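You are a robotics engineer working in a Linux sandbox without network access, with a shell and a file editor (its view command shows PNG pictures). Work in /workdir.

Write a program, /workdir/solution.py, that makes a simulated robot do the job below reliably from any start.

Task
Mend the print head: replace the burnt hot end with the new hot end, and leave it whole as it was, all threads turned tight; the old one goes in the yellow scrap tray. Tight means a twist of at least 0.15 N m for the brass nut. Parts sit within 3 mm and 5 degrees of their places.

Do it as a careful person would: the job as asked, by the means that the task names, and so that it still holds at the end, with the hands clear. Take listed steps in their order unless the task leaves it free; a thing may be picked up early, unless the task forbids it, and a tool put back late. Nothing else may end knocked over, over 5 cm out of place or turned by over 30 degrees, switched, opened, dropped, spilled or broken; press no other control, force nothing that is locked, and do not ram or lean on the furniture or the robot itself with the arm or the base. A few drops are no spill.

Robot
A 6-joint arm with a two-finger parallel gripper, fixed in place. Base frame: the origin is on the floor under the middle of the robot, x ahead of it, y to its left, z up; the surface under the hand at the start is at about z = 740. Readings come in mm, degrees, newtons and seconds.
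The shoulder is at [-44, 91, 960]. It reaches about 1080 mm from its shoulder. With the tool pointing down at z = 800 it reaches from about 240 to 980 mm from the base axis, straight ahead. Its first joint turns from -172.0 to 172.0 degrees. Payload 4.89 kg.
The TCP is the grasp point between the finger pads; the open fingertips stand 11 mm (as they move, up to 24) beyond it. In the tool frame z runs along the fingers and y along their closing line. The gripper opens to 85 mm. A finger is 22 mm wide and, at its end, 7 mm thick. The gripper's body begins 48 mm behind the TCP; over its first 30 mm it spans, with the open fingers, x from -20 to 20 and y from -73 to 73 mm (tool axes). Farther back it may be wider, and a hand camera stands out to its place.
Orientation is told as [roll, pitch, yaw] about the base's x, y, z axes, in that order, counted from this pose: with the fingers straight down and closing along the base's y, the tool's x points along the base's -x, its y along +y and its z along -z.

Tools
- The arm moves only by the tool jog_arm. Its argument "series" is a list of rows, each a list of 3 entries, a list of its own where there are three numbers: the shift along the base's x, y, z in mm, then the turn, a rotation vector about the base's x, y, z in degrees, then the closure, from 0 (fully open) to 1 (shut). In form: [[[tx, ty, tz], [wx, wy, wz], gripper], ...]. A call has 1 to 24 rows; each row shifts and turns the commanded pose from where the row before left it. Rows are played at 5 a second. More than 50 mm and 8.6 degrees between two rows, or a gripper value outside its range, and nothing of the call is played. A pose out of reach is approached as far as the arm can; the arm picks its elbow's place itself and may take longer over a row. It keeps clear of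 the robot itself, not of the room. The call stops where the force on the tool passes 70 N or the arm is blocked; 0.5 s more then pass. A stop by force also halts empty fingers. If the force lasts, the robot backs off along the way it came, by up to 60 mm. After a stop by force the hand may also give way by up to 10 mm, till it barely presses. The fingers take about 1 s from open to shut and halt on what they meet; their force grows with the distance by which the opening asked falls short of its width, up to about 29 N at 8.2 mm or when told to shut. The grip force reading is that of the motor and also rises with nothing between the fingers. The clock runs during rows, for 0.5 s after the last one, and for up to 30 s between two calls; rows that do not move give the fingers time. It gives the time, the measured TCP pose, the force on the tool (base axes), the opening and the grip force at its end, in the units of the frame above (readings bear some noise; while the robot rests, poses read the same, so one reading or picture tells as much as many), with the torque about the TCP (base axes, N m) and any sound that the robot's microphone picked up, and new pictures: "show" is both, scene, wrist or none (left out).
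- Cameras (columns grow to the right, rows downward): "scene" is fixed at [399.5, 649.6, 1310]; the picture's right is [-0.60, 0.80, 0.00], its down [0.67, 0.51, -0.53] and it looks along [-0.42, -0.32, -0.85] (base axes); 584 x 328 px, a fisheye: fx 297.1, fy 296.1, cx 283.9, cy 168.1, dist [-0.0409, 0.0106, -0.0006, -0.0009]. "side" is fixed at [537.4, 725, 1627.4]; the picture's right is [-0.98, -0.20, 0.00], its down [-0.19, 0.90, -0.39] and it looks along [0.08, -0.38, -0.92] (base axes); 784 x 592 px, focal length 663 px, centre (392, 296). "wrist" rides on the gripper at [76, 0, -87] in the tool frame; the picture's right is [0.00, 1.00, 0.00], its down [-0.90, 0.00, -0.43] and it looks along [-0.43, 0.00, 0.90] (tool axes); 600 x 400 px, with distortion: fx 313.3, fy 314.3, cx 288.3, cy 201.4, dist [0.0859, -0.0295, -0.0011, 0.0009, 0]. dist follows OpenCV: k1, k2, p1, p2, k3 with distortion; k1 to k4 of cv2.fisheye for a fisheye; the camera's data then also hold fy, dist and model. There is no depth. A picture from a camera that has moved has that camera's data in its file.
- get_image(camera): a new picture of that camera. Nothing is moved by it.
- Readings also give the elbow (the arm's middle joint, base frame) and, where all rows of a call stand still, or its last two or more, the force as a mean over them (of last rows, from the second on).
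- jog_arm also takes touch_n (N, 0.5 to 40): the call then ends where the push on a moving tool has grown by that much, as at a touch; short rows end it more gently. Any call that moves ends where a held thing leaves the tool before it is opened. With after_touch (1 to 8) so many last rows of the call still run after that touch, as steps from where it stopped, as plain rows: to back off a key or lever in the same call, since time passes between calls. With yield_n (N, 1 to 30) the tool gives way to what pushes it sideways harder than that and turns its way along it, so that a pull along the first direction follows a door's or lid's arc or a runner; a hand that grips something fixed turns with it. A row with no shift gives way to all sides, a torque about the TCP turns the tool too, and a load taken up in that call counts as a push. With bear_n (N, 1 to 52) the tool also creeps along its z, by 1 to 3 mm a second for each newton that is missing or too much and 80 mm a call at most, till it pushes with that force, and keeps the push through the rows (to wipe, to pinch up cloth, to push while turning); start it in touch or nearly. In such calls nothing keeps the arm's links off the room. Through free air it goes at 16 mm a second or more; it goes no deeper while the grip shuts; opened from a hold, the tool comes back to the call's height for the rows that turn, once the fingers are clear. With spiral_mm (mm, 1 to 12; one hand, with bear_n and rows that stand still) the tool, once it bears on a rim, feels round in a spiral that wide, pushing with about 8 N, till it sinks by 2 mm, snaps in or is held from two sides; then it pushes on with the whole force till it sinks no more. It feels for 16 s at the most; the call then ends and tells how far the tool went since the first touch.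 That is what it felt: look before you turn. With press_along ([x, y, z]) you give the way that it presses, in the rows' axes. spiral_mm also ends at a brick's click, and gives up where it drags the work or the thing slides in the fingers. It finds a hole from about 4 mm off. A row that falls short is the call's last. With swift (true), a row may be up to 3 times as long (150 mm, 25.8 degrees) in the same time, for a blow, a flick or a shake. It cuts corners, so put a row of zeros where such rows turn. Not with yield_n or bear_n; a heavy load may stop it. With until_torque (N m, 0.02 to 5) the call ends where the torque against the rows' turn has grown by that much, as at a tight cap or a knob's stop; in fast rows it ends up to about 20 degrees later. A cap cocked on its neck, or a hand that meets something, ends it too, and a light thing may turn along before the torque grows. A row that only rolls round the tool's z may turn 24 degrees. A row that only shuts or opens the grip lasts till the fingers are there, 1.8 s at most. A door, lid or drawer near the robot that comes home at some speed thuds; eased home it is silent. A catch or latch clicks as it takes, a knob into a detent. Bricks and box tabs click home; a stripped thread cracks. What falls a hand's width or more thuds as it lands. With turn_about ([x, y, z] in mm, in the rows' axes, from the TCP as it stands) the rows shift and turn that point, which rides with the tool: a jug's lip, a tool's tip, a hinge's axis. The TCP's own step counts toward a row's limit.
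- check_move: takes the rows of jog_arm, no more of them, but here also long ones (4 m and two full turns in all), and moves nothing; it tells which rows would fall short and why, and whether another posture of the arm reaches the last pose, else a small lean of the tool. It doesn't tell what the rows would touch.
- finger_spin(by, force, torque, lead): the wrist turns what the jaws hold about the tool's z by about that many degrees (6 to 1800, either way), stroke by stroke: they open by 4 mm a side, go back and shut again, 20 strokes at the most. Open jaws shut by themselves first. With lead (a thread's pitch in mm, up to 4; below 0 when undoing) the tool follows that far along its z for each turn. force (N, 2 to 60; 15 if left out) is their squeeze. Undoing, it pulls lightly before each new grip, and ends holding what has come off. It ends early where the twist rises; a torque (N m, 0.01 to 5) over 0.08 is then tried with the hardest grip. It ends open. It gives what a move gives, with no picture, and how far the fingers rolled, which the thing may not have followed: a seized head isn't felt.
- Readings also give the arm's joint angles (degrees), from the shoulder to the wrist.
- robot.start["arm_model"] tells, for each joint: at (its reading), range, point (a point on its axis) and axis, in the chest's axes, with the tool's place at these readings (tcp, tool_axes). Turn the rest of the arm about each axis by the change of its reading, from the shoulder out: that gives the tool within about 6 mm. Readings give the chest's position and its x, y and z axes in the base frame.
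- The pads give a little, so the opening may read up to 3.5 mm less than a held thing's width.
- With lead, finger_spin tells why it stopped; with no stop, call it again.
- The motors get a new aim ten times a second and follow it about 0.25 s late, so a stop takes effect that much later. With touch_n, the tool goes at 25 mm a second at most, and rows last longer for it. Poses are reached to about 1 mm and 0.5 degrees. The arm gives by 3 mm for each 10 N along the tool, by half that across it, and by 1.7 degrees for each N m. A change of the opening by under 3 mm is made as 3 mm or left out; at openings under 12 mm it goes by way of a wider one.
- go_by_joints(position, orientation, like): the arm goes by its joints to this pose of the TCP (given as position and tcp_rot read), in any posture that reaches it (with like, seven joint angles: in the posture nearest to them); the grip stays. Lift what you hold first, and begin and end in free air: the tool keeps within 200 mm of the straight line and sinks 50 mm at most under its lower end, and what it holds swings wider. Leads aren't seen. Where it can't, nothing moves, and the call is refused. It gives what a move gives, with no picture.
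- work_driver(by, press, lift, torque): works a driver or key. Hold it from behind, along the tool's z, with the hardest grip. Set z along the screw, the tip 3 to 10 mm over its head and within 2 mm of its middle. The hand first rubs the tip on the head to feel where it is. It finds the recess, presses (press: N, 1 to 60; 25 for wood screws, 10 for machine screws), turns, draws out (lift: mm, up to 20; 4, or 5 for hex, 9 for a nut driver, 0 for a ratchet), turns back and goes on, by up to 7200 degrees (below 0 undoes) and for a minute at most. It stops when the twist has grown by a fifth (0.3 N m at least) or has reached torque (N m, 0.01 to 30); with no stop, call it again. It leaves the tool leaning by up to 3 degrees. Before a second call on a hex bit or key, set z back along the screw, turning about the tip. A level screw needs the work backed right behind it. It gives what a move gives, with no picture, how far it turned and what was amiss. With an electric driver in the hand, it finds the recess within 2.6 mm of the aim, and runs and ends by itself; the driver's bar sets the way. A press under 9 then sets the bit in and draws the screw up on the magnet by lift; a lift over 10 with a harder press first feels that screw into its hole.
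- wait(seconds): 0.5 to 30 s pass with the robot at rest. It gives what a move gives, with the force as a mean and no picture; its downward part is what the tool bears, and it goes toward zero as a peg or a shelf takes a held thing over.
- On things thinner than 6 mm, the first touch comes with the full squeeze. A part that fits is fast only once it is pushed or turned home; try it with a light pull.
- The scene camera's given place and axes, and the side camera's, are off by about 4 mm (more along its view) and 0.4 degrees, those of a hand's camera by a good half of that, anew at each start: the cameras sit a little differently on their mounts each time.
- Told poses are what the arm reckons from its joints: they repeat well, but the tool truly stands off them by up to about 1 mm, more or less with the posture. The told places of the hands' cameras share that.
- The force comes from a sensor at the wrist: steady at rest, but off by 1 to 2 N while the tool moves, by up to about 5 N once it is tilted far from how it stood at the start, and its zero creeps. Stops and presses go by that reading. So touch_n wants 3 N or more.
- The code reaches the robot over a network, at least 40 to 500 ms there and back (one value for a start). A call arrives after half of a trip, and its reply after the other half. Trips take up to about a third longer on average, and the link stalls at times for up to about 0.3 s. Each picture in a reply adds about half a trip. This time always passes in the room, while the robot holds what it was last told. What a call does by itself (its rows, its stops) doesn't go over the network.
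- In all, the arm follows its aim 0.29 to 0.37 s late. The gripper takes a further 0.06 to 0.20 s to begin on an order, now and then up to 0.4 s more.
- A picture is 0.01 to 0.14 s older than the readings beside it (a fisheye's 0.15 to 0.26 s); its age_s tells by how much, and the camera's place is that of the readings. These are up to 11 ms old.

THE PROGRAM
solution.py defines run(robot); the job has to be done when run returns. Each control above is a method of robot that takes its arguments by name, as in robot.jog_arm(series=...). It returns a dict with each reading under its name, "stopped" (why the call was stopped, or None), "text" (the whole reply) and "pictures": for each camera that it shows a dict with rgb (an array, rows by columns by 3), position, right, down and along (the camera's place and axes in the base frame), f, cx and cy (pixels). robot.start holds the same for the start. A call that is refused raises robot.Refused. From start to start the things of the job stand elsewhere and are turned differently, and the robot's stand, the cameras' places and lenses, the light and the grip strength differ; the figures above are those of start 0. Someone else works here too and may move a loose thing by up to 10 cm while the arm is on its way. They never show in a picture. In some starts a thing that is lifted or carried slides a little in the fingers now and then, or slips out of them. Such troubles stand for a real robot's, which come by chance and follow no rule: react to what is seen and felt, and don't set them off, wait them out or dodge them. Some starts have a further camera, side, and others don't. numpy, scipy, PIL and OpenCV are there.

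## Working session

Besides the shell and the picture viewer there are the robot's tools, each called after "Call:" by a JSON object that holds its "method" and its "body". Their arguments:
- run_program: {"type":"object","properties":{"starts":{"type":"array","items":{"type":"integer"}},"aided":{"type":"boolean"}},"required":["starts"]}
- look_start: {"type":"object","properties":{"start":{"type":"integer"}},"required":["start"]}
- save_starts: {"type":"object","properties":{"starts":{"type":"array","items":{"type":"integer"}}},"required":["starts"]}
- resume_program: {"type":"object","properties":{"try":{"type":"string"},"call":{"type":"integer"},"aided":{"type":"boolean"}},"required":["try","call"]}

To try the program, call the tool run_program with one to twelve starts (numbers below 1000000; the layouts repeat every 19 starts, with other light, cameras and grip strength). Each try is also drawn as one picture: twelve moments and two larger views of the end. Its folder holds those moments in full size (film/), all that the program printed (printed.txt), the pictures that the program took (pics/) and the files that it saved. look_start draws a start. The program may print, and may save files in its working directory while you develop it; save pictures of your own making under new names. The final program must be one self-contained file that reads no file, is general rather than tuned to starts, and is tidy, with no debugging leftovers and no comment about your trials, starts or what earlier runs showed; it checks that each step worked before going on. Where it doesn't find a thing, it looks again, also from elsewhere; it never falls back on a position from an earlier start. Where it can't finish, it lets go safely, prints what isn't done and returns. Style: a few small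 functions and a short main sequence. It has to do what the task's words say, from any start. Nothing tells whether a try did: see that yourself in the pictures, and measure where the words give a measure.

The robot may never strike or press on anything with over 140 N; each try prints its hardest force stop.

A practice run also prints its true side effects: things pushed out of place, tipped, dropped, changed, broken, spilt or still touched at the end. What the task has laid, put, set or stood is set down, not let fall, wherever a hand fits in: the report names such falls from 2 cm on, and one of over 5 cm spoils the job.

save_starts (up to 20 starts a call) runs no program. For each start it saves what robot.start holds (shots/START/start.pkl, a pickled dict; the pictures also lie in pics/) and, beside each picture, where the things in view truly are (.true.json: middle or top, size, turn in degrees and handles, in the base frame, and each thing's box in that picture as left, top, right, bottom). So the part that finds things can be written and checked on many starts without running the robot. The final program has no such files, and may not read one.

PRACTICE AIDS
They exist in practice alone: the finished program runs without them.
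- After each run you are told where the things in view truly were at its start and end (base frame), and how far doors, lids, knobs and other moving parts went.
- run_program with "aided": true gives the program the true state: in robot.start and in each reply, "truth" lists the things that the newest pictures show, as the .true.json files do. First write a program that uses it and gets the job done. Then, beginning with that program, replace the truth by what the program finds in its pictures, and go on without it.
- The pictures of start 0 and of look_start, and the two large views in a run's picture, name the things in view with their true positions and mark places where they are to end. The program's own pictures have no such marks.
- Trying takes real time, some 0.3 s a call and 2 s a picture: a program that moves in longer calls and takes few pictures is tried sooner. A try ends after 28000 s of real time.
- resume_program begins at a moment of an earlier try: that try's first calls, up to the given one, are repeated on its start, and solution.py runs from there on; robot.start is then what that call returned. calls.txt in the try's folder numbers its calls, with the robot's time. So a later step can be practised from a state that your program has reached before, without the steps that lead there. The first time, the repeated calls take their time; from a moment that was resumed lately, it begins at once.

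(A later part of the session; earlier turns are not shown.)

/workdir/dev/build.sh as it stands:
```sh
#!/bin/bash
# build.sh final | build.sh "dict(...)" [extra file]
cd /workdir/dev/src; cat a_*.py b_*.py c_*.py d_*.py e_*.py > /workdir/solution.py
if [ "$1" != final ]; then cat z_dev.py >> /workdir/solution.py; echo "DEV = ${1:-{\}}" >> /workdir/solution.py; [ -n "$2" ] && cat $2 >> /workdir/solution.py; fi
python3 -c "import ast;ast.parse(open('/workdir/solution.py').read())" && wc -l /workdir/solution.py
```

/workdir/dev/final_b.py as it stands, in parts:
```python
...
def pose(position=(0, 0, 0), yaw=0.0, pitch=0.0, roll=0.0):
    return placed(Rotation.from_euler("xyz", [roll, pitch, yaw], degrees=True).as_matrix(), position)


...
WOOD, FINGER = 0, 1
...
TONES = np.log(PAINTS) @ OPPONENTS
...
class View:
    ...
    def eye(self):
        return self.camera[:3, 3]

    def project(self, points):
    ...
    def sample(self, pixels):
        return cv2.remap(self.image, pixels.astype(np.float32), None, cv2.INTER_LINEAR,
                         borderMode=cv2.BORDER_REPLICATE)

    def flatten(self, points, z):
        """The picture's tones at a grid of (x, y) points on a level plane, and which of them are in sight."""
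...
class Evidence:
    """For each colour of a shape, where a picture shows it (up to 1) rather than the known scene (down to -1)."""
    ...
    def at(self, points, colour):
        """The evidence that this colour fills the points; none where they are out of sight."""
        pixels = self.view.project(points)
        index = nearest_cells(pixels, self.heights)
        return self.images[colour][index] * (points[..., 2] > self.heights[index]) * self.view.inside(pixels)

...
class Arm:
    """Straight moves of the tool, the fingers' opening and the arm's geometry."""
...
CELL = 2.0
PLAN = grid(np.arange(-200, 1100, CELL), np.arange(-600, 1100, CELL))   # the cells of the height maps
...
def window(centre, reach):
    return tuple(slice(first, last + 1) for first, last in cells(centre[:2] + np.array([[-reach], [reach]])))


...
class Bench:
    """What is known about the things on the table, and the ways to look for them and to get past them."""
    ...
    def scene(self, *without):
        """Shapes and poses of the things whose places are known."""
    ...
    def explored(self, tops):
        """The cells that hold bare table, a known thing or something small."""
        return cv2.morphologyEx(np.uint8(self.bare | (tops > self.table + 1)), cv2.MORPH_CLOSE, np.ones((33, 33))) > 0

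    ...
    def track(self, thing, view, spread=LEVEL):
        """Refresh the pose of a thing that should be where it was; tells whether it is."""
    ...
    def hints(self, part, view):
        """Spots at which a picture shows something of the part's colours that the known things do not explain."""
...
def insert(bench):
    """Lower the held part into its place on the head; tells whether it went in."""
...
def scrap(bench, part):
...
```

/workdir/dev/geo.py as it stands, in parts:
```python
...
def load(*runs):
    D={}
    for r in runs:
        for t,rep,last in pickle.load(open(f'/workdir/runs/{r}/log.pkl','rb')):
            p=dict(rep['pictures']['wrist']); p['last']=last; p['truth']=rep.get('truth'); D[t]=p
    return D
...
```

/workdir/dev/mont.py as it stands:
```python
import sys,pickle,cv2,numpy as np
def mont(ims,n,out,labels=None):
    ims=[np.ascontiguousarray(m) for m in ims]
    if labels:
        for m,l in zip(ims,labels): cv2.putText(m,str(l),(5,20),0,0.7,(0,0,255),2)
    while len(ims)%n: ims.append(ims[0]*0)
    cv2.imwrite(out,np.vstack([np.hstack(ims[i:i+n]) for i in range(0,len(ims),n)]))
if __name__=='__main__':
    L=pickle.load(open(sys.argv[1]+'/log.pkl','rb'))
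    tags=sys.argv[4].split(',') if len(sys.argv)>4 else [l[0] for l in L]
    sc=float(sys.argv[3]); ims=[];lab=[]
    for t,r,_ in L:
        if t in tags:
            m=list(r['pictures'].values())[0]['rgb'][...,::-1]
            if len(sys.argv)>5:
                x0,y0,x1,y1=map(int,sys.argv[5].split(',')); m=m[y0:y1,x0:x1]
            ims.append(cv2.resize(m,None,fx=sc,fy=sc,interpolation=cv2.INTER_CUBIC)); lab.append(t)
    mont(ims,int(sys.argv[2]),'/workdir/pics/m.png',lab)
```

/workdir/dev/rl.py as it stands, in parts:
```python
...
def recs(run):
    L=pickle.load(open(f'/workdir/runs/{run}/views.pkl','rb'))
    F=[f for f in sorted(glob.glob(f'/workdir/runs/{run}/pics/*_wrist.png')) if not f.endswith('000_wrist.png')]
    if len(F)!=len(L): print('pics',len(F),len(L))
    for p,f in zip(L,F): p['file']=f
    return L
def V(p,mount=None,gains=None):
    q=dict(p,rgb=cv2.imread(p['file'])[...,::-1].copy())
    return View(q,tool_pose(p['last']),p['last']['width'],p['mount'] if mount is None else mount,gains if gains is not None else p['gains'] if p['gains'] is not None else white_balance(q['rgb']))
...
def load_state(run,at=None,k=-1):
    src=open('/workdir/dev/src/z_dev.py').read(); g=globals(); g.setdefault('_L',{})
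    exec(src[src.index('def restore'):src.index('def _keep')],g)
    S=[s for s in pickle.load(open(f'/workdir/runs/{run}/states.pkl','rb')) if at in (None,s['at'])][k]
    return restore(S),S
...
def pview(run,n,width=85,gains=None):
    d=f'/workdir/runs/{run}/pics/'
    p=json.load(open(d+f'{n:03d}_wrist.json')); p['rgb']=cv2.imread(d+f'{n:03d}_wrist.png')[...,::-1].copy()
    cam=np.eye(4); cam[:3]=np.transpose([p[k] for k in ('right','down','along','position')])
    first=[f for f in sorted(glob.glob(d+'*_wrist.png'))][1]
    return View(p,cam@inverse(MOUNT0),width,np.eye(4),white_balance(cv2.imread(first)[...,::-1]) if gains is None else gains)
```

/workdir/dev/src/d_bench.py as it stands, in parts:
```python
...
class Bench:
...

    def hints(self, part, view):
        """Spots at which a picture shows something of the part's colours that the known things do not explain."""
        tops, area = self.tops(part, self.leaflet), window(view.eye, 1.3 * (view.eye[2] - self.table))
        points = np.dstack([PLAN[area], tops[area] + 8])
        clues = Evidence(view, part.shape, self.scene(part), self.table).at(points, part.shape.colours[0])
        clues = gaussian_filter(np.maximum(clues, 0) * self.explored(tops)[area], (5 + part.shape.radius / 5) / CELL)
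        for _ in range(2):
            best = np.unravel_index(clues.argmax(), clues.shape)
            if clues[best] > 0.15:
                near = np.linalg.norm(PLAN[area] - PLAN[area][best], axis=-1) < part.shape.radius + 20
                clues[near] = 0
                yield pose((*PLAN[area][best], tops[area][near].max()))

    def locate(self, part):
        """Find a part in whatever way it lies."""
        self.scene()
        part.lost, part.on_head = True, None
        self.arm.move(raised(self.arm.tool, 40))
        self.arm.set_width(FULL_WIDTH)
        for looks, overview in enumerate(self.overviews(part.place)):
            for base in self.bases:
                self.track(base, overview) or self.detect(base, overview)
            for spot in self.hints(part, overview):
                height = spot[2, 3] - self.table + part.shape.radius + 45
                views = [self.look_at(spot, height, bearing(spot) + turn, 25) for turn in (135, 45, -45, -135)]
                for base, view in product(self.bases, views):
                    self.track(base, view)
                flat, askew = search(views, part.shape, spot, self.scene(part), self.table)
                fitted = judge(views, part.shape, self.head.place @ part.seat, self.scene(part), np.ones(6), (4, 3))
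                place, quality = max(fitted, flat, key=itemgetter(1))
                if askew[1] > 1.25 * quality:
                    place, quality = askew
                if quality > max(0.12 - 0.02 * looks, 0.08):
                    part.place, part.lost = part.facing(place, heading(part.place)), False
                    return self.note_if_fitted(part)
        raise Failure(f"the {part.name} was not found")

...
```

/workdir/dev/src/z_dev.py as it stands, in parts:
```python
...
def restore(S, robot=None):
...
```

```bash
cd /workdir/dev && cat > /tmp/h1.py <<'E'
import sys; sys.path.insert(0,'/workdir/dev')
exec(open('/workdir/dev/rl.py').read())
import os
run='053_start5018'
real=Arm.__init__; Arm.__init__=lambda s,r:None; B=Bench(None); Arm.__init__=real
B.head.place=pose((584,551,740),85)@pose((12.2,0,0)); B.scrap.place=pose((432,703,740),54); B.spares.place=pose((740,405,740),40)
B.leaflet.place=pose((392,329,740),43)@pose((96.5,0,0))
ns=[int(os.path.basename(f)[:3]) for f in sorted(glob.glob(f'/workdir/runs/{run}/pics/*_wrist.png'))][1:]
outs=[]
for n in ns:
    if n>478: break
    view=pview(run,n)
    area = window(view.eye, 1.3 * (view.eye[2] - B.table))
    tones, seen = view.flatten(PLAN[area], B.table)
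    woody = seen & (np.abs(tones - TONES[WOOD] + (0.1, 0, 0)) < (0.5, 0.09, 0.16)).all(-1)
    if view.eye[2]-740>200: B.bare[area] |= cv2.morphologyEx(np.uint8(woody), cv2.MORPH_OPEN, np.ones((7, 7))) > 0
    if n in (97,331,367,478):
        part=B.nut; part.lost=True; part.on_head=None
        tops=B.tops(part,B.leaflet); pts=np.dstack([PLAN[area],tops[area]+8])
        cl=Evidence(view,part.shape,B.scene(part),B.table).at(pts,part.shape.colours[0])
        ex=B.explored(tops)[area]
        g=gaussian_filter(np.maximum(cl,0)*ex,(5+part.shape.radius/5)/CELL)
        img=np.clip(view.sample(view.project(pts))[...,::-1]-20,0,255)*seen[...,None]
        row=[img,np.dstack([B.bare[area]*255,ex*160,ex*160]),np.dstack([np.maximum(cl,0)*255]*3),np.dstack([g*255]*3)]
        outs.append(np.hstack([cv2.resize(np.uint8(r),(350,350))[::-1] for r in row]))
        print(n,[(h[:3,3].round().tolist()) for h in B.hints(part,view)])
cv2.imwrite('/tmp/h1.png',np.vstack(outs[:3]))
E
OMP_NUM_THREADS=1 python3 /tmp/h1.py
```

```text
97 [[258.0, 674.0, 740.0], [308.0, 824.0, 740.0]]
331 [[230.0, 694.0, 740.0], [248.0, 998.0, 740.0]]
367 [[250.0, 986.0, 740.0], [190.0, 986.0, 740.0]]
478 [[292.0, 946.0, 740.0], [254.0, 982.0, 740.0]]
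```

View /tmp/h1.png

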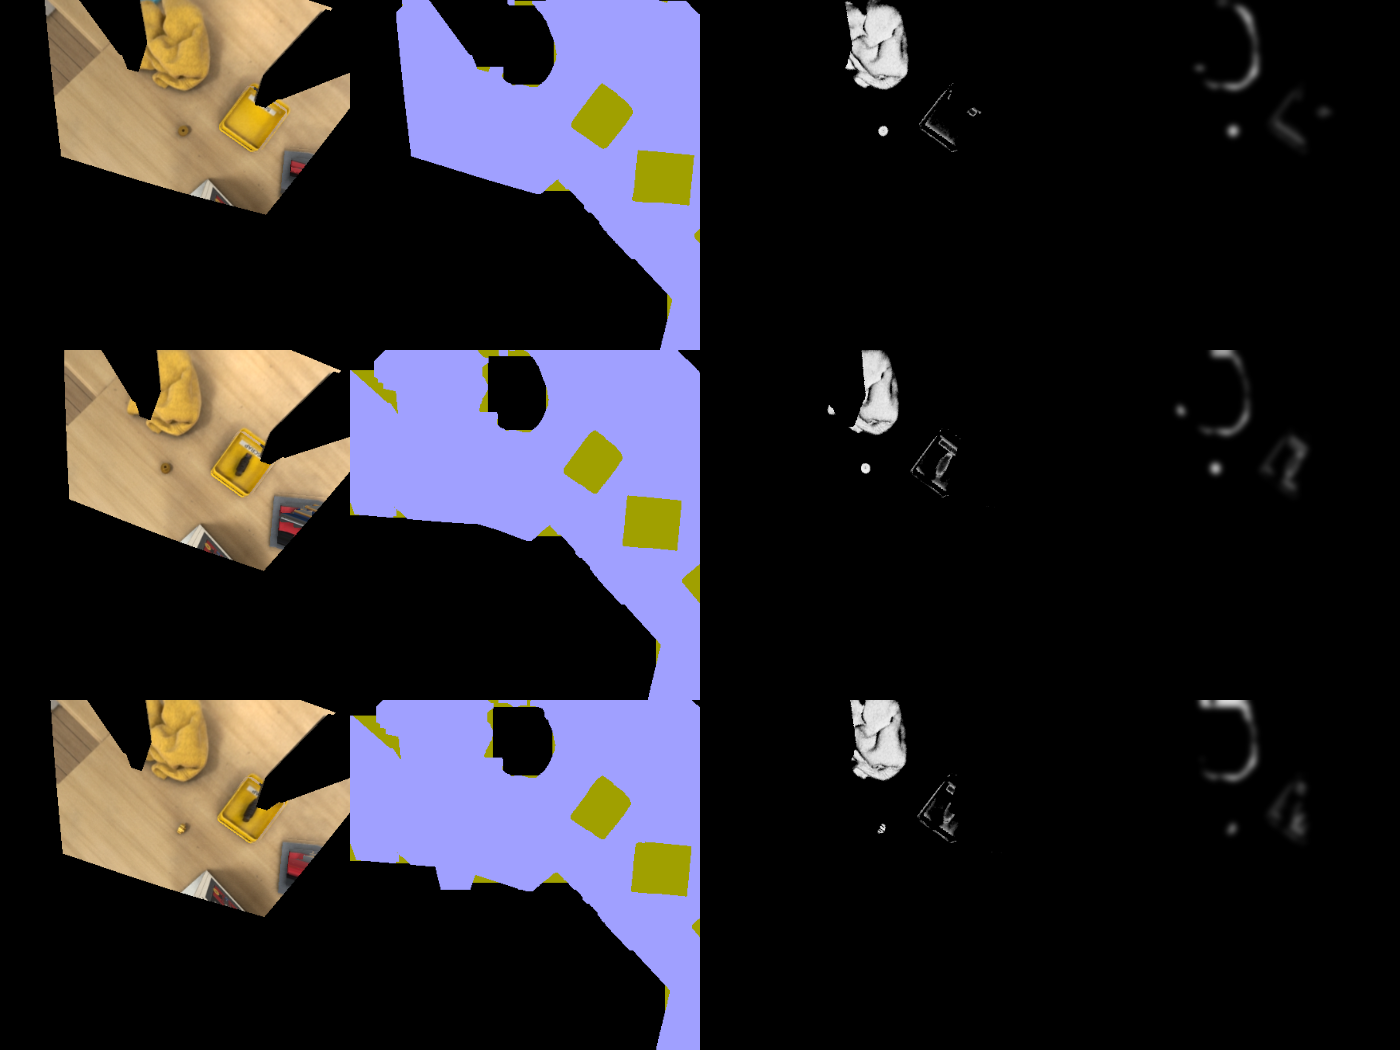

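```bash
cd /workdir/dev && nproc && cat > /tmp/h2.py <<'E'
import sys,os; sys.path.insert(0,'/workdir/dev')
exec(open('/workdir/dev/rl.py').read())
from multiprocessing import Pool
def one(run):
    out=[]
    try:
        L=recs(run); ST=pickle.load(open(f'/workdir/runs/{run}/states.pkl','rb'))
    except Exception as e: return out
    if not ST or 'known' not in L[0]: return out
    idx=[i for i,p in enumerate(L) if 'locate.overviews' in p['tag'] and 'file' in p]
    if not idx: return out
    try: B,_=load_state(run,None,0)
    except Exception as e: return out
    for i in idx:
        p=L[i]; S=[s for s in ST if s['n']<=p['n']]
        if not S or not p['truth']: continue
        B=restore(S[-1]); B.held=None
        for t in B.bases+B.parts:
            t.place=p['est'][t.name]; t.lost=t.name not in p['known']
            if t in B.parts: t.on_head=None
        lost=[t for t in B.parts if t.lost]
        if len(lost)!=1: continue
        part=lost[0]; tr=[t for t in p['truth'] if t['name']==part.name and 'centre' in t]
        if not tr: continue
        view=V(p); area = window(view.eye, 1.3 * (view.eye[2] - B.table))
        tones, seen = view.flatten(PLAN[area], B.table)
        woody = seen & (np.abs(tones - TONES[WOOD] + (0.1, 0, 0)) < (0.5, 0.09, 0.16)).all(-1)
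        B.bare[area] |= cv2.morphologyEx(np.uint8(woody), cv2.MORPH_OPEN, np.ones((7, 7))) > 0
        tops=B.tops(part,B.leaflet); pts=np.dstack([PLAN[area],tops[area]+8])
        cl=np.maximum(Evidence(view,part.shape,B.scene(part),B.table).at(pts,part.shape.colours[0]),0)
        out.append(dict(run=run,n=p['n'],part=part.name,r=part.shape.radius,area=area,cl=np.float16(cl),ex=B.explored(tops)[area],true=tr[0]['centre'],exp=part.place[:3,3]))
    return out
runs=sorted(os.path.basename(d) for d in glob.glob('/workdir/runs/0[2-5]*') if os.path.exists(d+'/states.pkl'))
with Pool(min(os.cpu_count(),8)) as P: R=sum(P.map(one,runs,1),[])
pickle.dump(R,open('/tmp/h2.pkl','wb')); import collections; print(len(runs),len(R),collections.Counter(r['part'] for r in R))
E
OMP_NUM_THREADS=1 timeout 560 python3 /tmp/h2.py 2>&1 | grep -v '^pics' | tail
```

```text
2
107 418 Counter({'fan shroud': 144, 'brass nut': 122, 'new hot end': 80, 'burnt hot end': 72})
```

```bash
cd /workdir/dev && cat > /tmp/h3.py <<'E'
import sys,os; sys.path.insert(0,'/workdir/dev')
exec(open('/workdir/dev/rl.py').read())
R=pickle.load(open('/tmp/h2.pkl','rb'))
for r in R:
    s=(5+r['r']/5)/CELL; cl=np.float32(r['cl'])
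    r['g']=gaussian_filter(cl*r['ex'],s); r['w']={k:cv2.GaussianBlur(cl,(0,0),k*s,borderType=cv2.BORDER_REFLECT) for k in (3,4)}
    r['d']=np.linalg.norm(PLAN[r['area']]-r['exp'][:2],axis=-1)
def rank(r,f):
    m=np.where(r['g']>0.15,f(r),-np.inf); P=PLAN[r['area']]
    for k in range(6):
        b=np.unravel_index(m.argmax(),m.shape)
        if not np.isfinite(m[b]): return 9
        if np.linalg.norm(P[b]-r['true'][:2])<r['r']+15: return k
        m[np.linalg.norm(P-P[b],axis=-1)<r['r']+20]=-np.inf
    return 6
import collections
S={'old':lambda r:r['g']}
for k in (3,4):
    for a in (1,1.5,2):
        S[f'cs{k},{a}']=lambda r,k=k,a=a:r['g']-a*r['w'][k]
for D in (2000,1000,500):
    S[f'near{D}']=lambda r,D=D:r['g']-r['d']/D
    for a in (1,2): S[f'cs4,{a} near{D}']=lambda r,D=D,a=a:r['g']-a*r['w'][4]-r['d']/D
for n,f in S.items():
    K=[rank(r,f) for r in R]
    print(f'{n:18s}',sorted(collections.Counter(K).items()), 'nut',sorted(collections.Counter(k for k,r in zip(K,R) if r['part']=='brass nut').items()))
E
OMP_NUM_THREADS=1 python3 /tmp/h3.py
```

```text
old                [(0, 390), (1, 7), (6, 18), (9, 3)] nut [(0, 97), (1, 7), (6, 18)]
cs3,1              [(0, 390), (1, 7), (6, 18), (9, 3)] nut [(0, 97), (1, 7), (6, 18)]
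cs3,1.5            [(0, 390), (1, 7), (6, 18), (9, 3)] nut [(0, 97), (1, 7), (6, 18)]
cs3,2              [(0, 391), (1, 6), (6, 18), (9, 3)] nut [(0, 98), (1, 6), (6, 18)]
cs4,1              [(0, 390), (1, 7), (6, 18), (9, 3)] nut [(0, 97), (1, 7), (6, 18)]
cs4,1.5            [(0, 390), (1, 7), (6, 18), (9, 3)] nut [(0, 97), (1, 7), (6, 18)]
cs4,2              [(0, 390), (1, 7), (6, 18), (9, 3)] nut [(0, 97), (1, 7), (6, 18)]
near2000           [(0, 391), (1, 6), (5, 1), (6, 17), (9, 3)] nut [(0, 98), (1, 6), (5, 1), (6, 17)]
cs4,1 near2000     [(0, 391), (1, 6), (6, 18), (9, 3)] nut [(0, 98), (1, 6), (6, 18)]
cs4,2 near2000     [(0, 392), (1, 5), (6, 18), (9, 3)] nut [(0, 99), (1, 5), (6, 18)]
near1000           [(0, 393), (1, 4), (4, 1), (6, 17), (9, 3)] nut [(0, 100), (1, 4), (4, 1), (6, 17)]
cs4,1 near1000     [(0, 393), (1, 4), (6, 18), (9, 3)] nut [(0, 100), (1, 4), (6, 18)]
cs4,2 near1000     [(0, 394), (1, 3), (6, 18), (9, 3)] nut [(0, 101), (1, 3), (6, 18)]
near500            [(0, 395), (1, 3), (6, 17), (9, 3)] nut [(0, 102), (1, 3), (6, 17)]
cs4,1 near500      [(0, 395), (1, 2), (3, 1), (6, 17), (9, 3)] nut [(0, 102), (1, 2), (3, 1), (6, 17)]
cs4,2 near500      [(0, 395), (1, 2), (3, 1), (6, 17), (9, 3)] nut [(0, 102), (1, 2), (3, 1), (6, 17)]
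```

```bash
cd /workdir/dev && cat > /tmp/h4.py <<'E'
src=open('/tmp/h3.py').read(); exec(src[:src.index('for n,f in S.items()')])
for r in R:
    k=rank(r,S['old'])
    if k>0: print(r['run'],r['n'],r['part'],k,rank(r,S['cs4,2 near1000']),np.round(r['true']).tolist(),'exp',np.round(r['exp']).tolist(),'max',round(float(r['g'].max()),2), 'at true',round(float(r['g'][np.linalg.norm(PLAN[r['area']]-r['true'][:2],axis=-1)<25].max(initial=0)),2))
E
OMP_NUM_THREADS=1 python3 /tmp/h4.py
```

```text
020_start4 43 brass nut 1 1 [634.0, 480.0, 825.0] exp [636.0, 480.0, 843.0] max 0.68 at true 0.6
023_start11 213 burnt hot end 9 9 [487.0, 748.0, 755.0] exp [487.0, 721.0, 786.0] max 0.44 at true 0.0
023_start11 234 burnt hot end 9 9 [487.0, 748.0, 755.0] exp [487.0, 721.0, 786.0] max 0.12 at true 0.0
023_start11 272 burnt hot end 9 9 [487.0, 748.0, 755.0] exp [487.0, 721.0, 786.0] max 0.41 at true 0.0
034_start74 47 brass nut 1 0 [579.0, 461.0, 825.0] exp [579.0, 461.0, 837.0] max 0.64 at true 0.62
041_start288 50 brass nut 1 0 [610.0, 461.0, 825.0] exp [610.0, 462.0, 837.0] max 0.65 at true 0.61
041_start288 80 brass nut 1 0 [610.0, 461.0, 825.0] exp [610.0, 462.0, 818.0] max 0.64 at true 0.61
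041_start288 111 brass nut 1 1 [610.0, 462.0, 825.0] exp [610.0, 462.0, 818.0] max 0.69 at true 0.6
041_start288 140 brass nut 1 1 [610.0, 462.0, 825.0] exp [610.0, 461.0, 819.0] max 0.66 at true 0.61
041_start288 171 brass nut 1 0 [609.0, 462.0, 825.0] exp [609.0, 462.0, 819.0] max 0.64 at true 0.64
047_start294 165 brass nut 6 6 [784.0, 445.0, 752.0] exp [789.0, 448.0, 752.0] max 0.82 at true 0.0
047_start294 191 brass nut 6 6 [586.0, 668.0, 752.0] exp [585.0, 675.0, 752.0] max 0.82 at true 0.0
047_start294 229 brass nut 6 6 [782.0, 448.0, 752.0] exp [779.0, 454.0, 752.0] max 0.83 at true 0.0
047_start294 255 brass nut 6 6 [721.0, 529.0, 747.0] exp [698.0, 538.0, 814.0] max 0.89 at true 0.26
047_start294 281 brass nut 6 6 [586.0, 668.0, 747.0] exp [584.0, 668.0, 740.0] max 0.85 at true 0.33
047_start294 308 brass nut 6 6 [788.0, 437.0, 747.0] exp [788.0, 438.0, 740.0] max 0.86 at true 0.0
047_start294 329 brass nut 6 6 [788.0, 437.0, 747.0] exp [788.0, 438.0, 740.0] max 0.94 at true 0.0
048_start294 165 brass nut 6 6 [783.0, 451.0, 752.0] exp [780.0, 457.0, 752.0] max 0.82 at true 0.0
048_start294 192 brass nut 6 6 [472.0, 461.0, 747.0] exp [472.0, 462.0, 740.0] max 0.86 at true 0.0
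048_start294 219 brass nut 6 6 [623.0, 552.0, 783.0] exp [649.0, 563.0, 830.0] max 0.92 at true 0.81
048_start294 236 brass nut 6 6 [623.0, 552.0, 783.0] exp [622.0, 552.0, 776.0] max 0.88 at true 0.45
048_start294 256 brass nut 6 6 [623.0, 552.0, 783.0] exp [623.0, 553.0, 776.0] max 0.9 at true 0.41
048_start294 282 brass nut 6 6 [580.0, 671.0, 747.0] exp [580.0, 672.0, 740.0] max 0.85 at true 0.0
048_start294 327 brass nut 6 6 [640.0, 631.0, 752.0] exp [649.0, 562.0, 812.0] max 0.83 at true 0.03
048_start294 351 brass nut 6 6 [584.0, 668.0, 752.0] exp [590.0, 665.0, 752.0] max 0.89 at true 0.0
048_start294 390 brass nut 6 6 [784.0, 444.0, 747.0] exp [784.0, 444.0, 740.0] max 0.84 at true 0.0
049_start294 423 brass nut 6 6 [660.0, 694.0, 747.0] exp [783.0, 445.0, 740.0] max 0.83 at true 0.0
049_start294 446 brass nut 6 6 [479.0, 466.0, 747.0] exp [478.0, 466.0, 740.0] max 0.88 at true 0.0
```

```bash
cd /workdir/dev && python3 - <<'E'
import pickle,glob
for run in ('047_start294','048_start294','049_start294','041_start288'):
    print(run,len(pickle.load(open(f'/workdir/runs/{run}/views.pkl','rb'))),len(glob.glob(f'/workdir/runs/{run}/pics/*_wrist.png'))-1)
E
cat > /tmp/h5.py <<'E'
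src=open('/tmp/h3.py').read(); head=src[:src.index("R=pickle")]; exec(head)
run='053_start5018'
real=Arm.__init__; Arm.__init__=lambda s,r:None; B=Bench(None); Arm.__init__=real
B.head.place=pose((584,551,740),85)@pose((12.2,0,0)); B.scrap.place=pose((432,703,740),54); B.spares.place=pose((740,405,740),40)
B.leaflet.place=pose((392,329,740),43)@pose((96.5,0,0))
ns=[int(os.path.basename(f)[:3]) for f in sorted(glob.glob(f'/workdir/runs/{run}/pics/*_wrist.png'))][1:]
R=[]
for n in ns:
    view=pview(run,n); area = window(view.eye, 1.3 * (view.eye[2] - B.table))
    tones, seen = view.flatten(PLAN[area], B.table)
    woody = seen & (np.abs(tones - TONES[WOOD] + (0.1, 0, 0)) < (0.5, 0.09, 0.16)).all(-1)
    if view.eye[2]-740>150: B.bare[area] |= cv2.morphologyEx(np.uint8(woody), cv2.MORPH_OPEN, np.ones((7, 7))) > 0
    if n in (97,331,367,393,420,447,478,502,528,553):
        part=B.nut; part.lost=True; part.on_head=None
        for b in B.bases: B.track(b,view)
        tops=B.tops(part,B.leaflet); pts=np.dstack([PLAN[area],tops[area]+8])
        cl=np.maximum(Evidence(view,part.shape,B.scene(part),B.table).at(pts,part.shape.colours[0]),0)
        R.append(dict(run=run,n=n,part=part.name,r=part.shape.radius,area=area,cl=cl,ex=B.explored(tops)[area],true=np.array([258,674.]),exp=np.array([258,674.])))
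exec(src[src.index("for r in R:"):src.index('for n,f in S.items()')])
for n,f in S.items(): print(f'{n:18s}',[rank(r,f) for r in R])
E
OMP_NUM_THREADS=1 python3 /tmp/h5.py
```

```text
047_start294 49 49
048_start294 61 61
049_start294 29 29
041_start288 80 80
old                [0, 6, 6, 6, 3, 0, 5, 6, 2, 0]
cs3,1              [0, 6, 0, 2, 0, 0, 0, 1, 0, 0]
cs3,1.5            [0, 6, 0, 0, 0, 0, 0, 0, 0, 0]
cs3,2              [0, 6, 0, 0, 0, 0, 0, 0, 0, 0]
cs4,1              [0, 6, 0, 2, 0, 0, 0, 0, 0, 0]
cs4,1.5            [0, 6, 0, 0, 0, 0, 0, 0, 0, 0]
cs4,2              [0, 6, 0, 0, 0, 0, 0, 0, 0, 0]
near2000           [0, 6, 6, 6, 1, 0, 3, 6, 1, 0]
cs4,1 near2000     [0, 6, 0, 1, 0, 0, 0, 0, 0, 0]
cs4,2 near2000     [0, 6, 0, 0, 0, 0, 0, 0, 0, 0]
near1000           [0, 6, 5, 3, 0, 0, 0, 3, 0, 0]
cs4,1 near1000     [0, 6, 0, 0, 0, 0, 0, 0, 0, 0]
cs4,2 near1000     [0, 6, 0, 0, 0, 0, 0, 0, 0, 0]
near500            [0, 6, 0, 1, 0, 0, 0, 0, 0, 0]
cs4,1 near500      [0, 6, 0, 0, 0, 0, 0, 0, 0, 0]
cs4,2 near500      [0, 6, 0, 0, 0, 0, 0, 0, 0, 0]
```

```bash
cd /workdir && grep -n -E "hint|## search" runs/047_start294/dev.txt | head -14 | cut -c1-170; ls runs/047_start294/pics | head -8; ls runs/047_start294/pics/*_wrist.png | wc -l; python3 - <<'E'
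import pickle,glob,json
run='047_start294'
L=pickle.load(open(f'/workdir/runs/{run}/views.pkl','rb'))
F=sorted(glob.glob(f'/workdir/runs/{run}/pics/*_wrist.png'))
for p,f in list(zip(L,F))[:3]: print(p['n'],p['position'],f[-13:],json.load(open(f[:-3]+'json'))['position'])
E
```

```text
20:      hint (784.0,446.0,740.1|-0 t0) [784.0, 445.0, 752.0]
42:   ## search 0 brass nut (790.3,446.1,751.4|-93 t90) q [0.51, 0.51] true yaw -178 t90 err [-0.7, 0.9, -0.6] 5s
67:      hint (308.0,782.0,740.1|-0 t0) [586.0, 668.0, 752.0]
91:   ## search 1 brass nut (292.7,789.3,798.6|-137 t180) q [0.04, 0.03] true yaw -98 t90 err [-293.3, 121.3, 39.6] 4s
92:      hint (586.0,670.0,740.1|-0 t0) [586.0, 668.0, 752.0]
115:   ## search 2 brass nut (586.5,675.8,751.4|83 t90) q [0.45, 0.45] true yaw -98 t90 err [-0.4, 0.9, -0.6] 4s
137:      hint (782.0,448.0,740.1|-0 t0) [782.0, 448.0, 752.0]
159:   ## search 3 brass nut (778.2,454.8,751.3|-64 t90) q [0.55, 0.55] true yaw -64 t90 err [-0.7, 0.5, -0.7] 5s
182:      hint (720.0,530.0,772.2|-0 t0) [721.0, 529.0, 747.0]
204:   ## search 4 brass nut (720.3,529.8,739.6|141 t0) q [0.5, 0.51] true yaw -107 t0 err [-0.7, 0.8, -0.4] 6s
229:      hint (586.0,670.0,740.1|-0 t0) [586.0, 668.0, 747.0]
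251:   ## search 5 brass nut (585.8,668.9,739.5|-56 t0) q [0.56, 0.49] true yaw -108 t0 err [-0.2, 0.9, -0.5] 6s
277:      hint (772.0,358.0,752.1|-0 t0) [788.0, 437.0, 747.0]
298:   ## search 6 brass nut (763.6,362.9,760.3|-166 t158) q [0.01, 0.01] true yaw -127 t0 err [-22.1, -72.8, 6.8] 4s
177_wrist.json
177_wrist.png
194_wrist.json
194_wrist.png
196_wrist.json
196_wrist.png
198_wrist.json
198_wrist.png
50
165 [ 689.8  388.3 1086.6] 177_wrist.png [730.4, 619.5, 946.2]
167 [876.3 419.5 916. ] 194_wrist.png [689.8, 388.3, 1086.6]
169 [761.3 347.9 885.9] 196_wrist.png [876.3, 419.5, 916.0]
```

```bash
cd /workdir/dev && cat > /tmp/h6.py <<'E'
src=open('/tmp/h3.py').read(); exec(src[:src.index('for n,f in S.items()')])
R=[r for r in R if r['run'][:3] not in ('047','048','049','023')]
for n in ('old','cs4,1.5','cs4,2','cs4,1 near1000','cs4,2 near2000','cs4,2 near1000'):
    f=S[n]; D={}
    for r in R:
        m=np.where(r['g']>0.15,f(r),-np.inf); b=np.unravel_index(m.argmax(),m.shape)
        if rank(r,f)==0: D.setdefault(r['part'],[]).append(np.linalg.norm(PLAN[r['area']][b]-r['true'][:2]))
    print(f'{n:16s}',sorted(collections.Counter(rank(r,f) for r in R).items()),{k[:5]:(round(float(np.mean(v)),1),round(float(np.max(v)))) for k,v in D.items()})
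E
OMP_NUM_THREADS=1 python3 /tmp/h6.py
```

```text
old              [(0, 350), (1, 7)] {'brass': (1.5, 4), 'fan s': (14.2, 44), 'burnt': (2.8, 6), 'new h': (20.9, 39)}
cs4,1.5          [(0, 350), (1, 7)] {'brass': (1.5, 4), 'fan s': (14.9, 45), 'burnt': (2.8, 6), 'new h': (20.9, 39)}
cs4,2            [(0, 350), (1, 7)] {'brass': (1.5, 4), 'fan s': (15.3, 45), 'burnt': (2.8, 6), 'new h': (20.9, 39)}
cs4,1 near1000   [(0, 353), (1, 4)] {'brass': (1.5, 4), 'fan s': (9.9, 42), 'burnt': (2.7, 6), 'new h': (20.3, 39)}
cs4,2 near2000   [(0, 352), (1, 5)] {'brass': (1.5, 4), 'fan s': (13.1, 44), 'burnt': (2.7, 6), 'new h': (20.6, 39)}
cs4,2 near1000   [(0, 354), (1, 3)] {'brass': (1.5, 4), 'fan s': (10.5, 44), 'burnt': (2.7, 6), 'new h': (20.3, 39)}
```

```bash
cd /workdir/dev && python3 - <<'E'
p='src/d_bench.py'; s=open(p).read()
a=s.index('    def hints(self, part, view):'); b=s.index('    def locate(self, part):')
new='''    def hints(self, part, view):
        """Spots at which a picture shows the part's colour unexplained; lone patches near its last place first."""
        tops, area = self.tops(part, self.leaflet), window(view.eye, 1.3 * (view.eye[2] - self.table))
        points, blur = np.dstack([PLAN[area], tops[area] + 8]), (5 + part.shape.radius / 5) / CELL
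        clues = Evidence(view, part.shape, self.scene(part), self.table).at(points, part.shape.colours[0]).clip(0)
        patches = gaussian_filter(clues * self.explored(tops)[area], blur)
        away = np.linalg.norm(PLAN[area] - part.place[:2, 3], axis=-1)
        merit = np.where(patches > 0.15, patches - 2 * gaussian_filter(clues, 4 * blur) - away / 1000, -np.inf)
        for _ in range(2):
            best = np.unravel_index(merit.argmax(), merit.shape)
            if np.isfinite(merit[best]):
                near = np.linalg.norm(PLAN[area] - PLAN[area][best], axis=-1) < part.shape.radius + 20
                merit[near] = -np.inf
                yield pose((*PLAN[area][best], tops[area][near].max()))

'''
open(p,'w').write(s[:a]+new+s[b:])
E
cat > /tmp/h7.py <<'E'
s=open('/tmp/h1.py').read().replace("if n>478: break","if n>553: break").replace("(97,331,367,478)","(97,331,367,393,420,447,478,502,528,553)").replace("part=B.nut;","part=B.nut; part.place=pose((258,674,740)); t0=time.process_time();").replace("for h in B.hints(part,view)])","for h in B.hints(part,view)],round(time.process_time()-t0,1))")
exec(s)
E
OMP_NUM_THREADS=1 python3 /tmp/h7.py; cd /workdir; dev/build.sh "dict(drop=0.5, most=1, parts='brass fan burnt new', seed=21)"; awk 'length>120' dev/src/[a-e]_*.py | wc -l; cat dev/ev
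```

```text
97 [[258.0, 674.0, 740.0], [372.0, 688.0, 765.0]] 0.9
331 [[230.0, 694.0, 740.0], [140.0, 842.0, 740.0]] 0.9
367 [[258.0, 656.0, 740.0], [422.0, 678.0, 744.0]] 0.6
393 [[258.0, 656.0, 740.0], [368.0, 682.0, 765.0]] 0.5
420 [[258.0, 652.0, 740.0], [372.0, 676.0, 765.0]] 1.0
447 [[254.0, 660.0, 740.0], [418.0, 686.0, 744.0]] 1.2
478 [[260.0, 654.0, 740.0], [418.0, 664.0, 765.0]] 0.8
502 [[260.0, 654.0, 740.0], [370.0, 682.0, 765.0]] 0.7
528 [[262.0, 652.0, 740.0], [314.0, 888.0, 740.0]] 1.0
553 [[260.0, 656.0, 740.0], [420.0, 686.0, 744.0]] 1.3
1556 /workdir/solution.py
0
#!/bin/bash
for r in "$@"; do echo "== $r"; awk '/^[0-9]/{n=$1} /##/{sub(/^[0-9]* *## /,""); print n, $0}' /workdir/runs/$r/dev.txt | sed 's/, /,/g; s/\.[0-9]\([],|]\)/\1/g; s/-0\([],]\)/0\1/g; s/ hot end//; s/fan //; s/brass //; s/ [0-9]*s$//; s/search/S/; s/true yaw/T/; s/grasp [a-z]* w/  G/; s/laytilt/lay/; s/\.0 / /; s/q \[0\.\([0-9]*\),0\.\([0-9]*\)\]/q\1,\2/' | cut -c1-110; done
```

Call:
{"method": "run_program", "body": {"starts": [5018,5001,5002,5010,5007,5012,5017,5006], "aided": true}}

```text
start 5018: the program ran to its end; ended at 1461 s after 503 calls; force stops 0; side effects: none; picture: runs/054_start5018/film.png
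truly, at the start (base frame, mm): spare print head middle [584.0, 551.0, 780.0], turned 175.0 degrees; new hot end middle [734.0, 400.0, 755.0], turned 130.0 degrees; fan shroud middle [585.0, 563.0, 795.0], turned 175.0 degrees; brass nut middle [542.0, 567.0, 819.0], turned 175.0 degrees; burnt hot end middle [585.0, 567.0, 787.0], turned 175.0 degrees; yellow scrap tray top [432.0, 703.0, 744.0], turned 144.0 degrees; leaflet middle [392.0, 329.0, 873.0], turned 133.0 degrees; spares tray middle [740.0, 405.0, 746.0], turned 130.0 degrees; yellow scrap tray middle [432.0, 703.0, 752.0], turned 144.0 degrees
truly, at the end (base frame, mm): spare print head middle [584.0, 551.0, 780.0], turned 175.0 degrees; new hot end middle [585.0, 567.0, 787.0], turned 175.0 degrees; fan shroud middle [585.0, 564.0, 795.0], turned 175.0 degrees; brass nut middle [542.0, 567.0, 819.0], turned -163.0 degrees; burnt hot end middle [431.0, 702.0, 755.0], turned 153.0 degrees; yellow scrap tray top [432.0, 703.0, 744.0], turned 144.0 degrees; yellow scrap tray middle [432.0, 703.0, 752.0], turned 144.0 degrees; spares tray middle [740.0, 406.0, 746.0], turned 130.0 degrees; leaflet middle [392.0, 329.0, 873.0], turned 133.0 degrees
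t 1461 cpu 140 pics 116 drop@45 slip@92 drop@114 drop@164 drop@211 spiral new drop@312 drop@451

start 5001: the program ran to its end; ended at 1316 s after 402 calls; force stops 0; side effects: none; picture: runs/054_start5001/film.png
truly, at the start (base frame, mm): spare print head middle [660.0, 444.0, 780.0], turned 141.0 degrees; new hot end middle [799.0, 340.0, 755.0], turned 129.0 degrees; fan shroud middle [668.0, 453.0, 795.0], turned 141.0 degrees; brass nut middle [635.0, 480.0, 819.0], turned 141.0 degrees; burnt hot end middle [670.0, 456.0, 787.0], turned 141.0 degrees; yellow scrap tray top [503.0, 619.0, 744.0], turned 163.0 degrees; leaflet middle [422.0, 273.0, 873.0], turned 131.0 degrees; yellow scrap tray middle [503.0, 619.0, 752.0], turned 163.0 degrees; yellow t-shirt middle [302.0, 800.0, 771.0], its own corners (two of the hem, then the upper outer ends) [[258.0, 795.0, 742.0], [307.0, 829.0, 741.0], [340.0, 883.0, 741.0], [294.0, 740.0, 741.0]], the middle of its top edge [352.0, 828.0, 762.0], 20% lying open
truly, at the end (base frame, mm): spare print head middle [660.0, 444.0, 780.0], turned 141.0 degrees; new hot end middle [670.0, 456.0, 787.0], turned 141.0 degrees; fan shroud middle [668.0, 453.0, 795.0], turned 141.0 degrees; brass nut middle [634.0, 480.0, 819.0], turned 164.0 degrees; burnt hot end middle [506.0, 619.0, 755.0], turned 143.0 degrees; yellow scrap tray top [503.0, 619.0, 744.0], turned 163.0 degrees; spares tray middle [806.0, 345.0, 746.0], turned 129.0 degrees; yellow scrap tray middle [503.0, 619.0, 752.0], turned 163.0 degrees; leaflet middle [422.0, 273.0, 873.0], turned 131.0 degrees
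t 1316 cpu 210 pics 100 drop@39 drop@79 drop@128 drop@220 drop@311 drop@353

start 5002: the program ran to its end; ended at 1026 s after 286 calls; force stops 0; side effects: none; picture: runs/054_start5002/film.png
truly, at the start (base frame, mm): spare print head middle [627.0, 552.0, 780.0], turned 171.0 degrees; new hot end middle [695.0, 329.0, 755.0], turned 150.0 degrees; fan shroud middle [629.0, 564.0, 795.0], turned 171.0 degrees; brass nut middle [586.0, 571.0, 819.0], turned 171.0 degrees; burnt hot end middle [629.0, 568.0, 787.0], turned 171.0 degrees; yellow scrap tray top [427.0, 607.0, 744.0], turned 131.0 degrees; yellow t-shirt middle [231.0, 800.0, 771.0], its own corners (two of the hem, then the upper outer ends) [[187.0, 796.0, 742.0], [236.0, 829.0, 741.0], [269.0, 883.0, 741.0], [223.0, 740.0, 741.0]], the middle of its top edge [281.0, 828.0, 762.0], 20% lying open; yellow scrap tray middle [427.0, 607.0, 752.0], turned 131.0 degrees
truly, at the end (base frame, mm): spare print head middle [627.0, 552.0, 780.0], turned 171.0 degrees; new hot end middle [630.0, 568.0, 787.0], turned -9.0 degrees; fan shroud middle [629.0, 564.0, 795.0], turned 171.0 degrees; brass nut middle [586.0, 571.0, 819.0], turned -13.0 degrees; burnt hot end middle [426.0, 608.0, 755.0], turned 149.0 degrees; yellow scrap tray top [427.0, 607.0, 744.0], turned 131.0 degrees; yellow scrap tray middle [427.0, 607.0, 752.0], turned 131.0 degrees; spares tray middle [699.0, 337.0, 746.0], turned 150.0 degrees; leaflet middle [367.0, 282.0, 873.0], turned 136.0 degrees
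t 1025 cpu 64 pics 65 drop@41 slip@65 drop@108 drop@173 caught

start 5010: the program ran to its end; ended at 386 s after 69 calls; force stops 0; side effects: none; picture: runs/054_start5010/film.png
truly, at the start (base frame, mm): spare print head middle [532.0, 368.0, 780.0], turned 105.0 degrees; new hot end middle [699.0, 271.0, 755.0], turned 143.0 degrees; fan shroud middle [543.0, 371.0, 795.0], turned 105.0 degrees; brass nut middle [532.0, 412.0, 819.0], turned 105.0 degrees; burnt hot end middle [547.0, 372.0, 787.0], turned 105.0 degrees; yellow scrap tray top [446.0, 558.0, 744.0], turned 120.0 degrees; leaflet middle [376.0, 172.0, 873.0], turned 137.0 degrees; yellow scrap tray middle [446.0, 558.0, 752.0], turned 120.0 degrees; yellow t-shirt middle [231.0, 729.0, 771.0], its own corners (two of the hem, then the upper outer ends) [[188.0, 725.0, 742.0], [236.0, 758.0, 741.0], [269.0, 812.0, 741.0], [223.0, 669.0, 741.0]], the middle of its top edge [282.0, 757.0, 762.0], 20% lying open
truly, at the end (base frame, mm): 
The print head is not mended: there is no room for the hand on the table
t 386 cpu 38 pics 14 drop@42

start 5007: the program ran to its end; ended at 1548 s after 495 calls; force stops 0; side effects: none; picture: runs/054_start5007/film.png
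truly, at the start (base frame, mm): spare print head middle [650.0, 415.0, 780.0], turned 166.0 degrees; new hot end middle [787.0, 272.0, 755.0], turned 125.0 degrees; fan shroud middle [653.0, 427.0, 795.0], turned 166.0 degrees; brass nut middle [612.0, 437.0, 819.0], turned 166.0 degrees; burnt hot end middle [654.0, 430.0, 787.0], turned 166.0 degrees; yellow scrap tray top [498.0, 547.0, 744.0], turned 170.0 degrees; leaflet middle [471.0, 199.0, 873.0], turned 137.0 degrees
truly, at the end (base frame, mm): spare print head middle [650.0, 415.0, 780.0], turned 166.0 degrees; new hot end middle [654.0, 430.0, 787.0], turned 165.0 degrees; fan shroud middle [654.0, 427.0, 795.0], turned 165.0 degrees; brass nut middle [611.0, 437.0, 819.0], turned -49.0 degrees; burnt hot end middle [494.0, 548.0, 755.0], turned -40.0 degrees; yellow scrap tray top [494.0, 548.0, 744.0], turned 168.0 degrees; yellow scrap tray middle [494.0, 548.0, 752.0], turned 168.0 degrees; spares tray middle [794.0, 276.0, 746.0], turned 125.0 degrees; leaflet middle [471.0, 199.0, 873.0], turned 137.0 degrees
t 1548 cpu 211 pics 117 drop@53 drop@104 drop@201 moved yellow scrap tray@234 drop@361

start 5012: the program ran to its end; ended at 1121 s after 352 calls; force stops 0; side effects: none; picture: runs/054_start5012/film.png
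truly, at the start (base frame, mm): spare print head middle [605.0, 565.0, 780.0], turned 129.0 degrees; new hot end middle [771.0, 439.0, 755.0], turned 157.0 degrees; fan shroud middle [614.0, 573.0, 795.0], turned 129.0 degrees; brass nut middle [587.0, 606.0, 819.0], turned 129.0 degrees; burnt hot end middle [617.0, 575.0, 787.0], turned 129.0 degrees; yellow scrap tray top [479.0, 693.0, 744.0], turned 139.0 degrees; leaflet middle [401.0, 411.0, 873.0], turned 130.0 degrees
truly, at the end (base frame, mm): spare print head middle [604.0, 565.0, 780.0], turned 129.0 degrees; new hot end middle [617.0, 575.0, 787.0], turned 129.0 degrees; fan shroud middle [614.0, 573.0, 795.0], turned -51.0 degrees; brass nut middle [587.0, 606.0, 819.0], turned -71.0 degrees; burnt hot end middle [433.0, 691.0, 755.0], turned -5.0 degrees; yellow scrap tray top [480.0, 693.0, 744.0], turned 139.0 degrees; yellow scrap tray middle [480.0, 693.0, 752.0], turned 139.0 degrees; leaflet middle [401.0, 411.0, 873.0], turned 130.0 degrees; spares tray middle [774.0, 447.0, 746.0], turned 157.0 degrees
t 1121 cpu 91 pics 83 drop@58 slip@81 drop@137 slip@199 drop@272

start 5017: the program ran to its end; ended at 919 s after 275 calls; force stops 0; side effects: none; picture: runs/054_start5017/film.png
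truly, at the start (base frame, mm): spare print head middle [533.0, 478.0, 780.0], turned 152.0 degrees; new hot end middle [670.0, 373.0, 755.0], turned 134.0 degrees; fan shroud middle [539.0, 488.0, 795.0], turned 152.0 degrees; brass nut middle [501.0, 509.0, 819.0], turned 152.0 degrees; burnt hot end middle [541.0, 492.0, 787.0], turned 152.0 degrees; yellow scrap tray top [396.0, 664.0, 744.0], turned 118.0 degrees; leaflet middle [334.0, 310.0, 873.0], turned 138.0 degrees; yellow scrap tray middle [396.0, 664.0, 752.0], turned 118.0 degrees
truly, at the end (base frame, mm): spare print head middle [533.0, 478.0, 780.0], turned 152.0 degrees; new hot end middle [541.0, 491.0, 787.0], turned 152.0 degrees; fan shroud middle [539.0, 488.0, 795.0], turned 152.0 degrees; brass nut middle [501.0, 509.0, 819.0], turned -48.0 degrees; burnt hot end middle [397.0, 663.0, 755.0], turned -27.0 degrees; yellow scrap tray top [396.0, 664.0, 744.0], turned 118.0 degrees; spares tray middle [676.0, 379.0, 746.0], turned 133.0 degrees; leaflet middle [334.0, 310.0, 873.0], turned 138.0 degrees; yellow scrap tray middle [396.0, 664.0, 752.0], turned 118.0 degrees
t 919 cpu 65 pics 71 drop@51 drop@91 drop@185

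start 5006: the program ran to its end; ended at 1247 s after 377 calls; force stops 0; side effects: none; picture: runs/054_start5006/film.png
truly, at the start (base frame, mm): spare print head middle [639.0, 518.0, 780.0], turned 91.0 degrees; new hot end middle [693.0, 319.0, 755.0], turned 129.0 degrees; fan shroud middle [651.0, 519.0, 795.0], turned 91.0 degrees; brass nut middle [650.0, 562.0, 819.0], turned 91.0 degrees; burnt hot end middle [654.0, 519.0, 787.0], turned 91.0 degrees; yellow scrap tray top [436.0, 626.0, 744.0], turned 130.0 degrees; leaflet middle [395.0, 264.0, 873.0], turned 132.0 degrees; spares tray middle [700.0, 324.0, 746.0], turned 129.0 degrees
truly, at the end (base frame, mm): spare print head middle [639.0, 518.0, 780.0], turned 91.0 degrees; new hot end middle [655.0, 519.0, 787.0], turned -88.0 degrees; fan shroud middle [651.0, 519.0, 795.0], turned 91.0 degrees; brass nut middle [650.0, 562.0, 819.0], turned -77.0 degrees; burnt hot end middle [453.0, 635.0, 755.0], turned -48.0 degrees; yellow scrap tray top [436.0, 626.0, 744.0], turned 130.0 degrees; spares tray middle [626.0, 369.0, 746.0], turned 168.0 degrees; yellow scrap tray middle [436.0, 626.0, 752.0], turned 130.0 degrees; leaflet middle [395.0, 264.0, 873.0], turned 132.0 degrees
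t 1247 cpu 106 pics 85 drop@53 drop@110 drop@139 slip@206 drop@233 slip@256 moved spares tray@263
```

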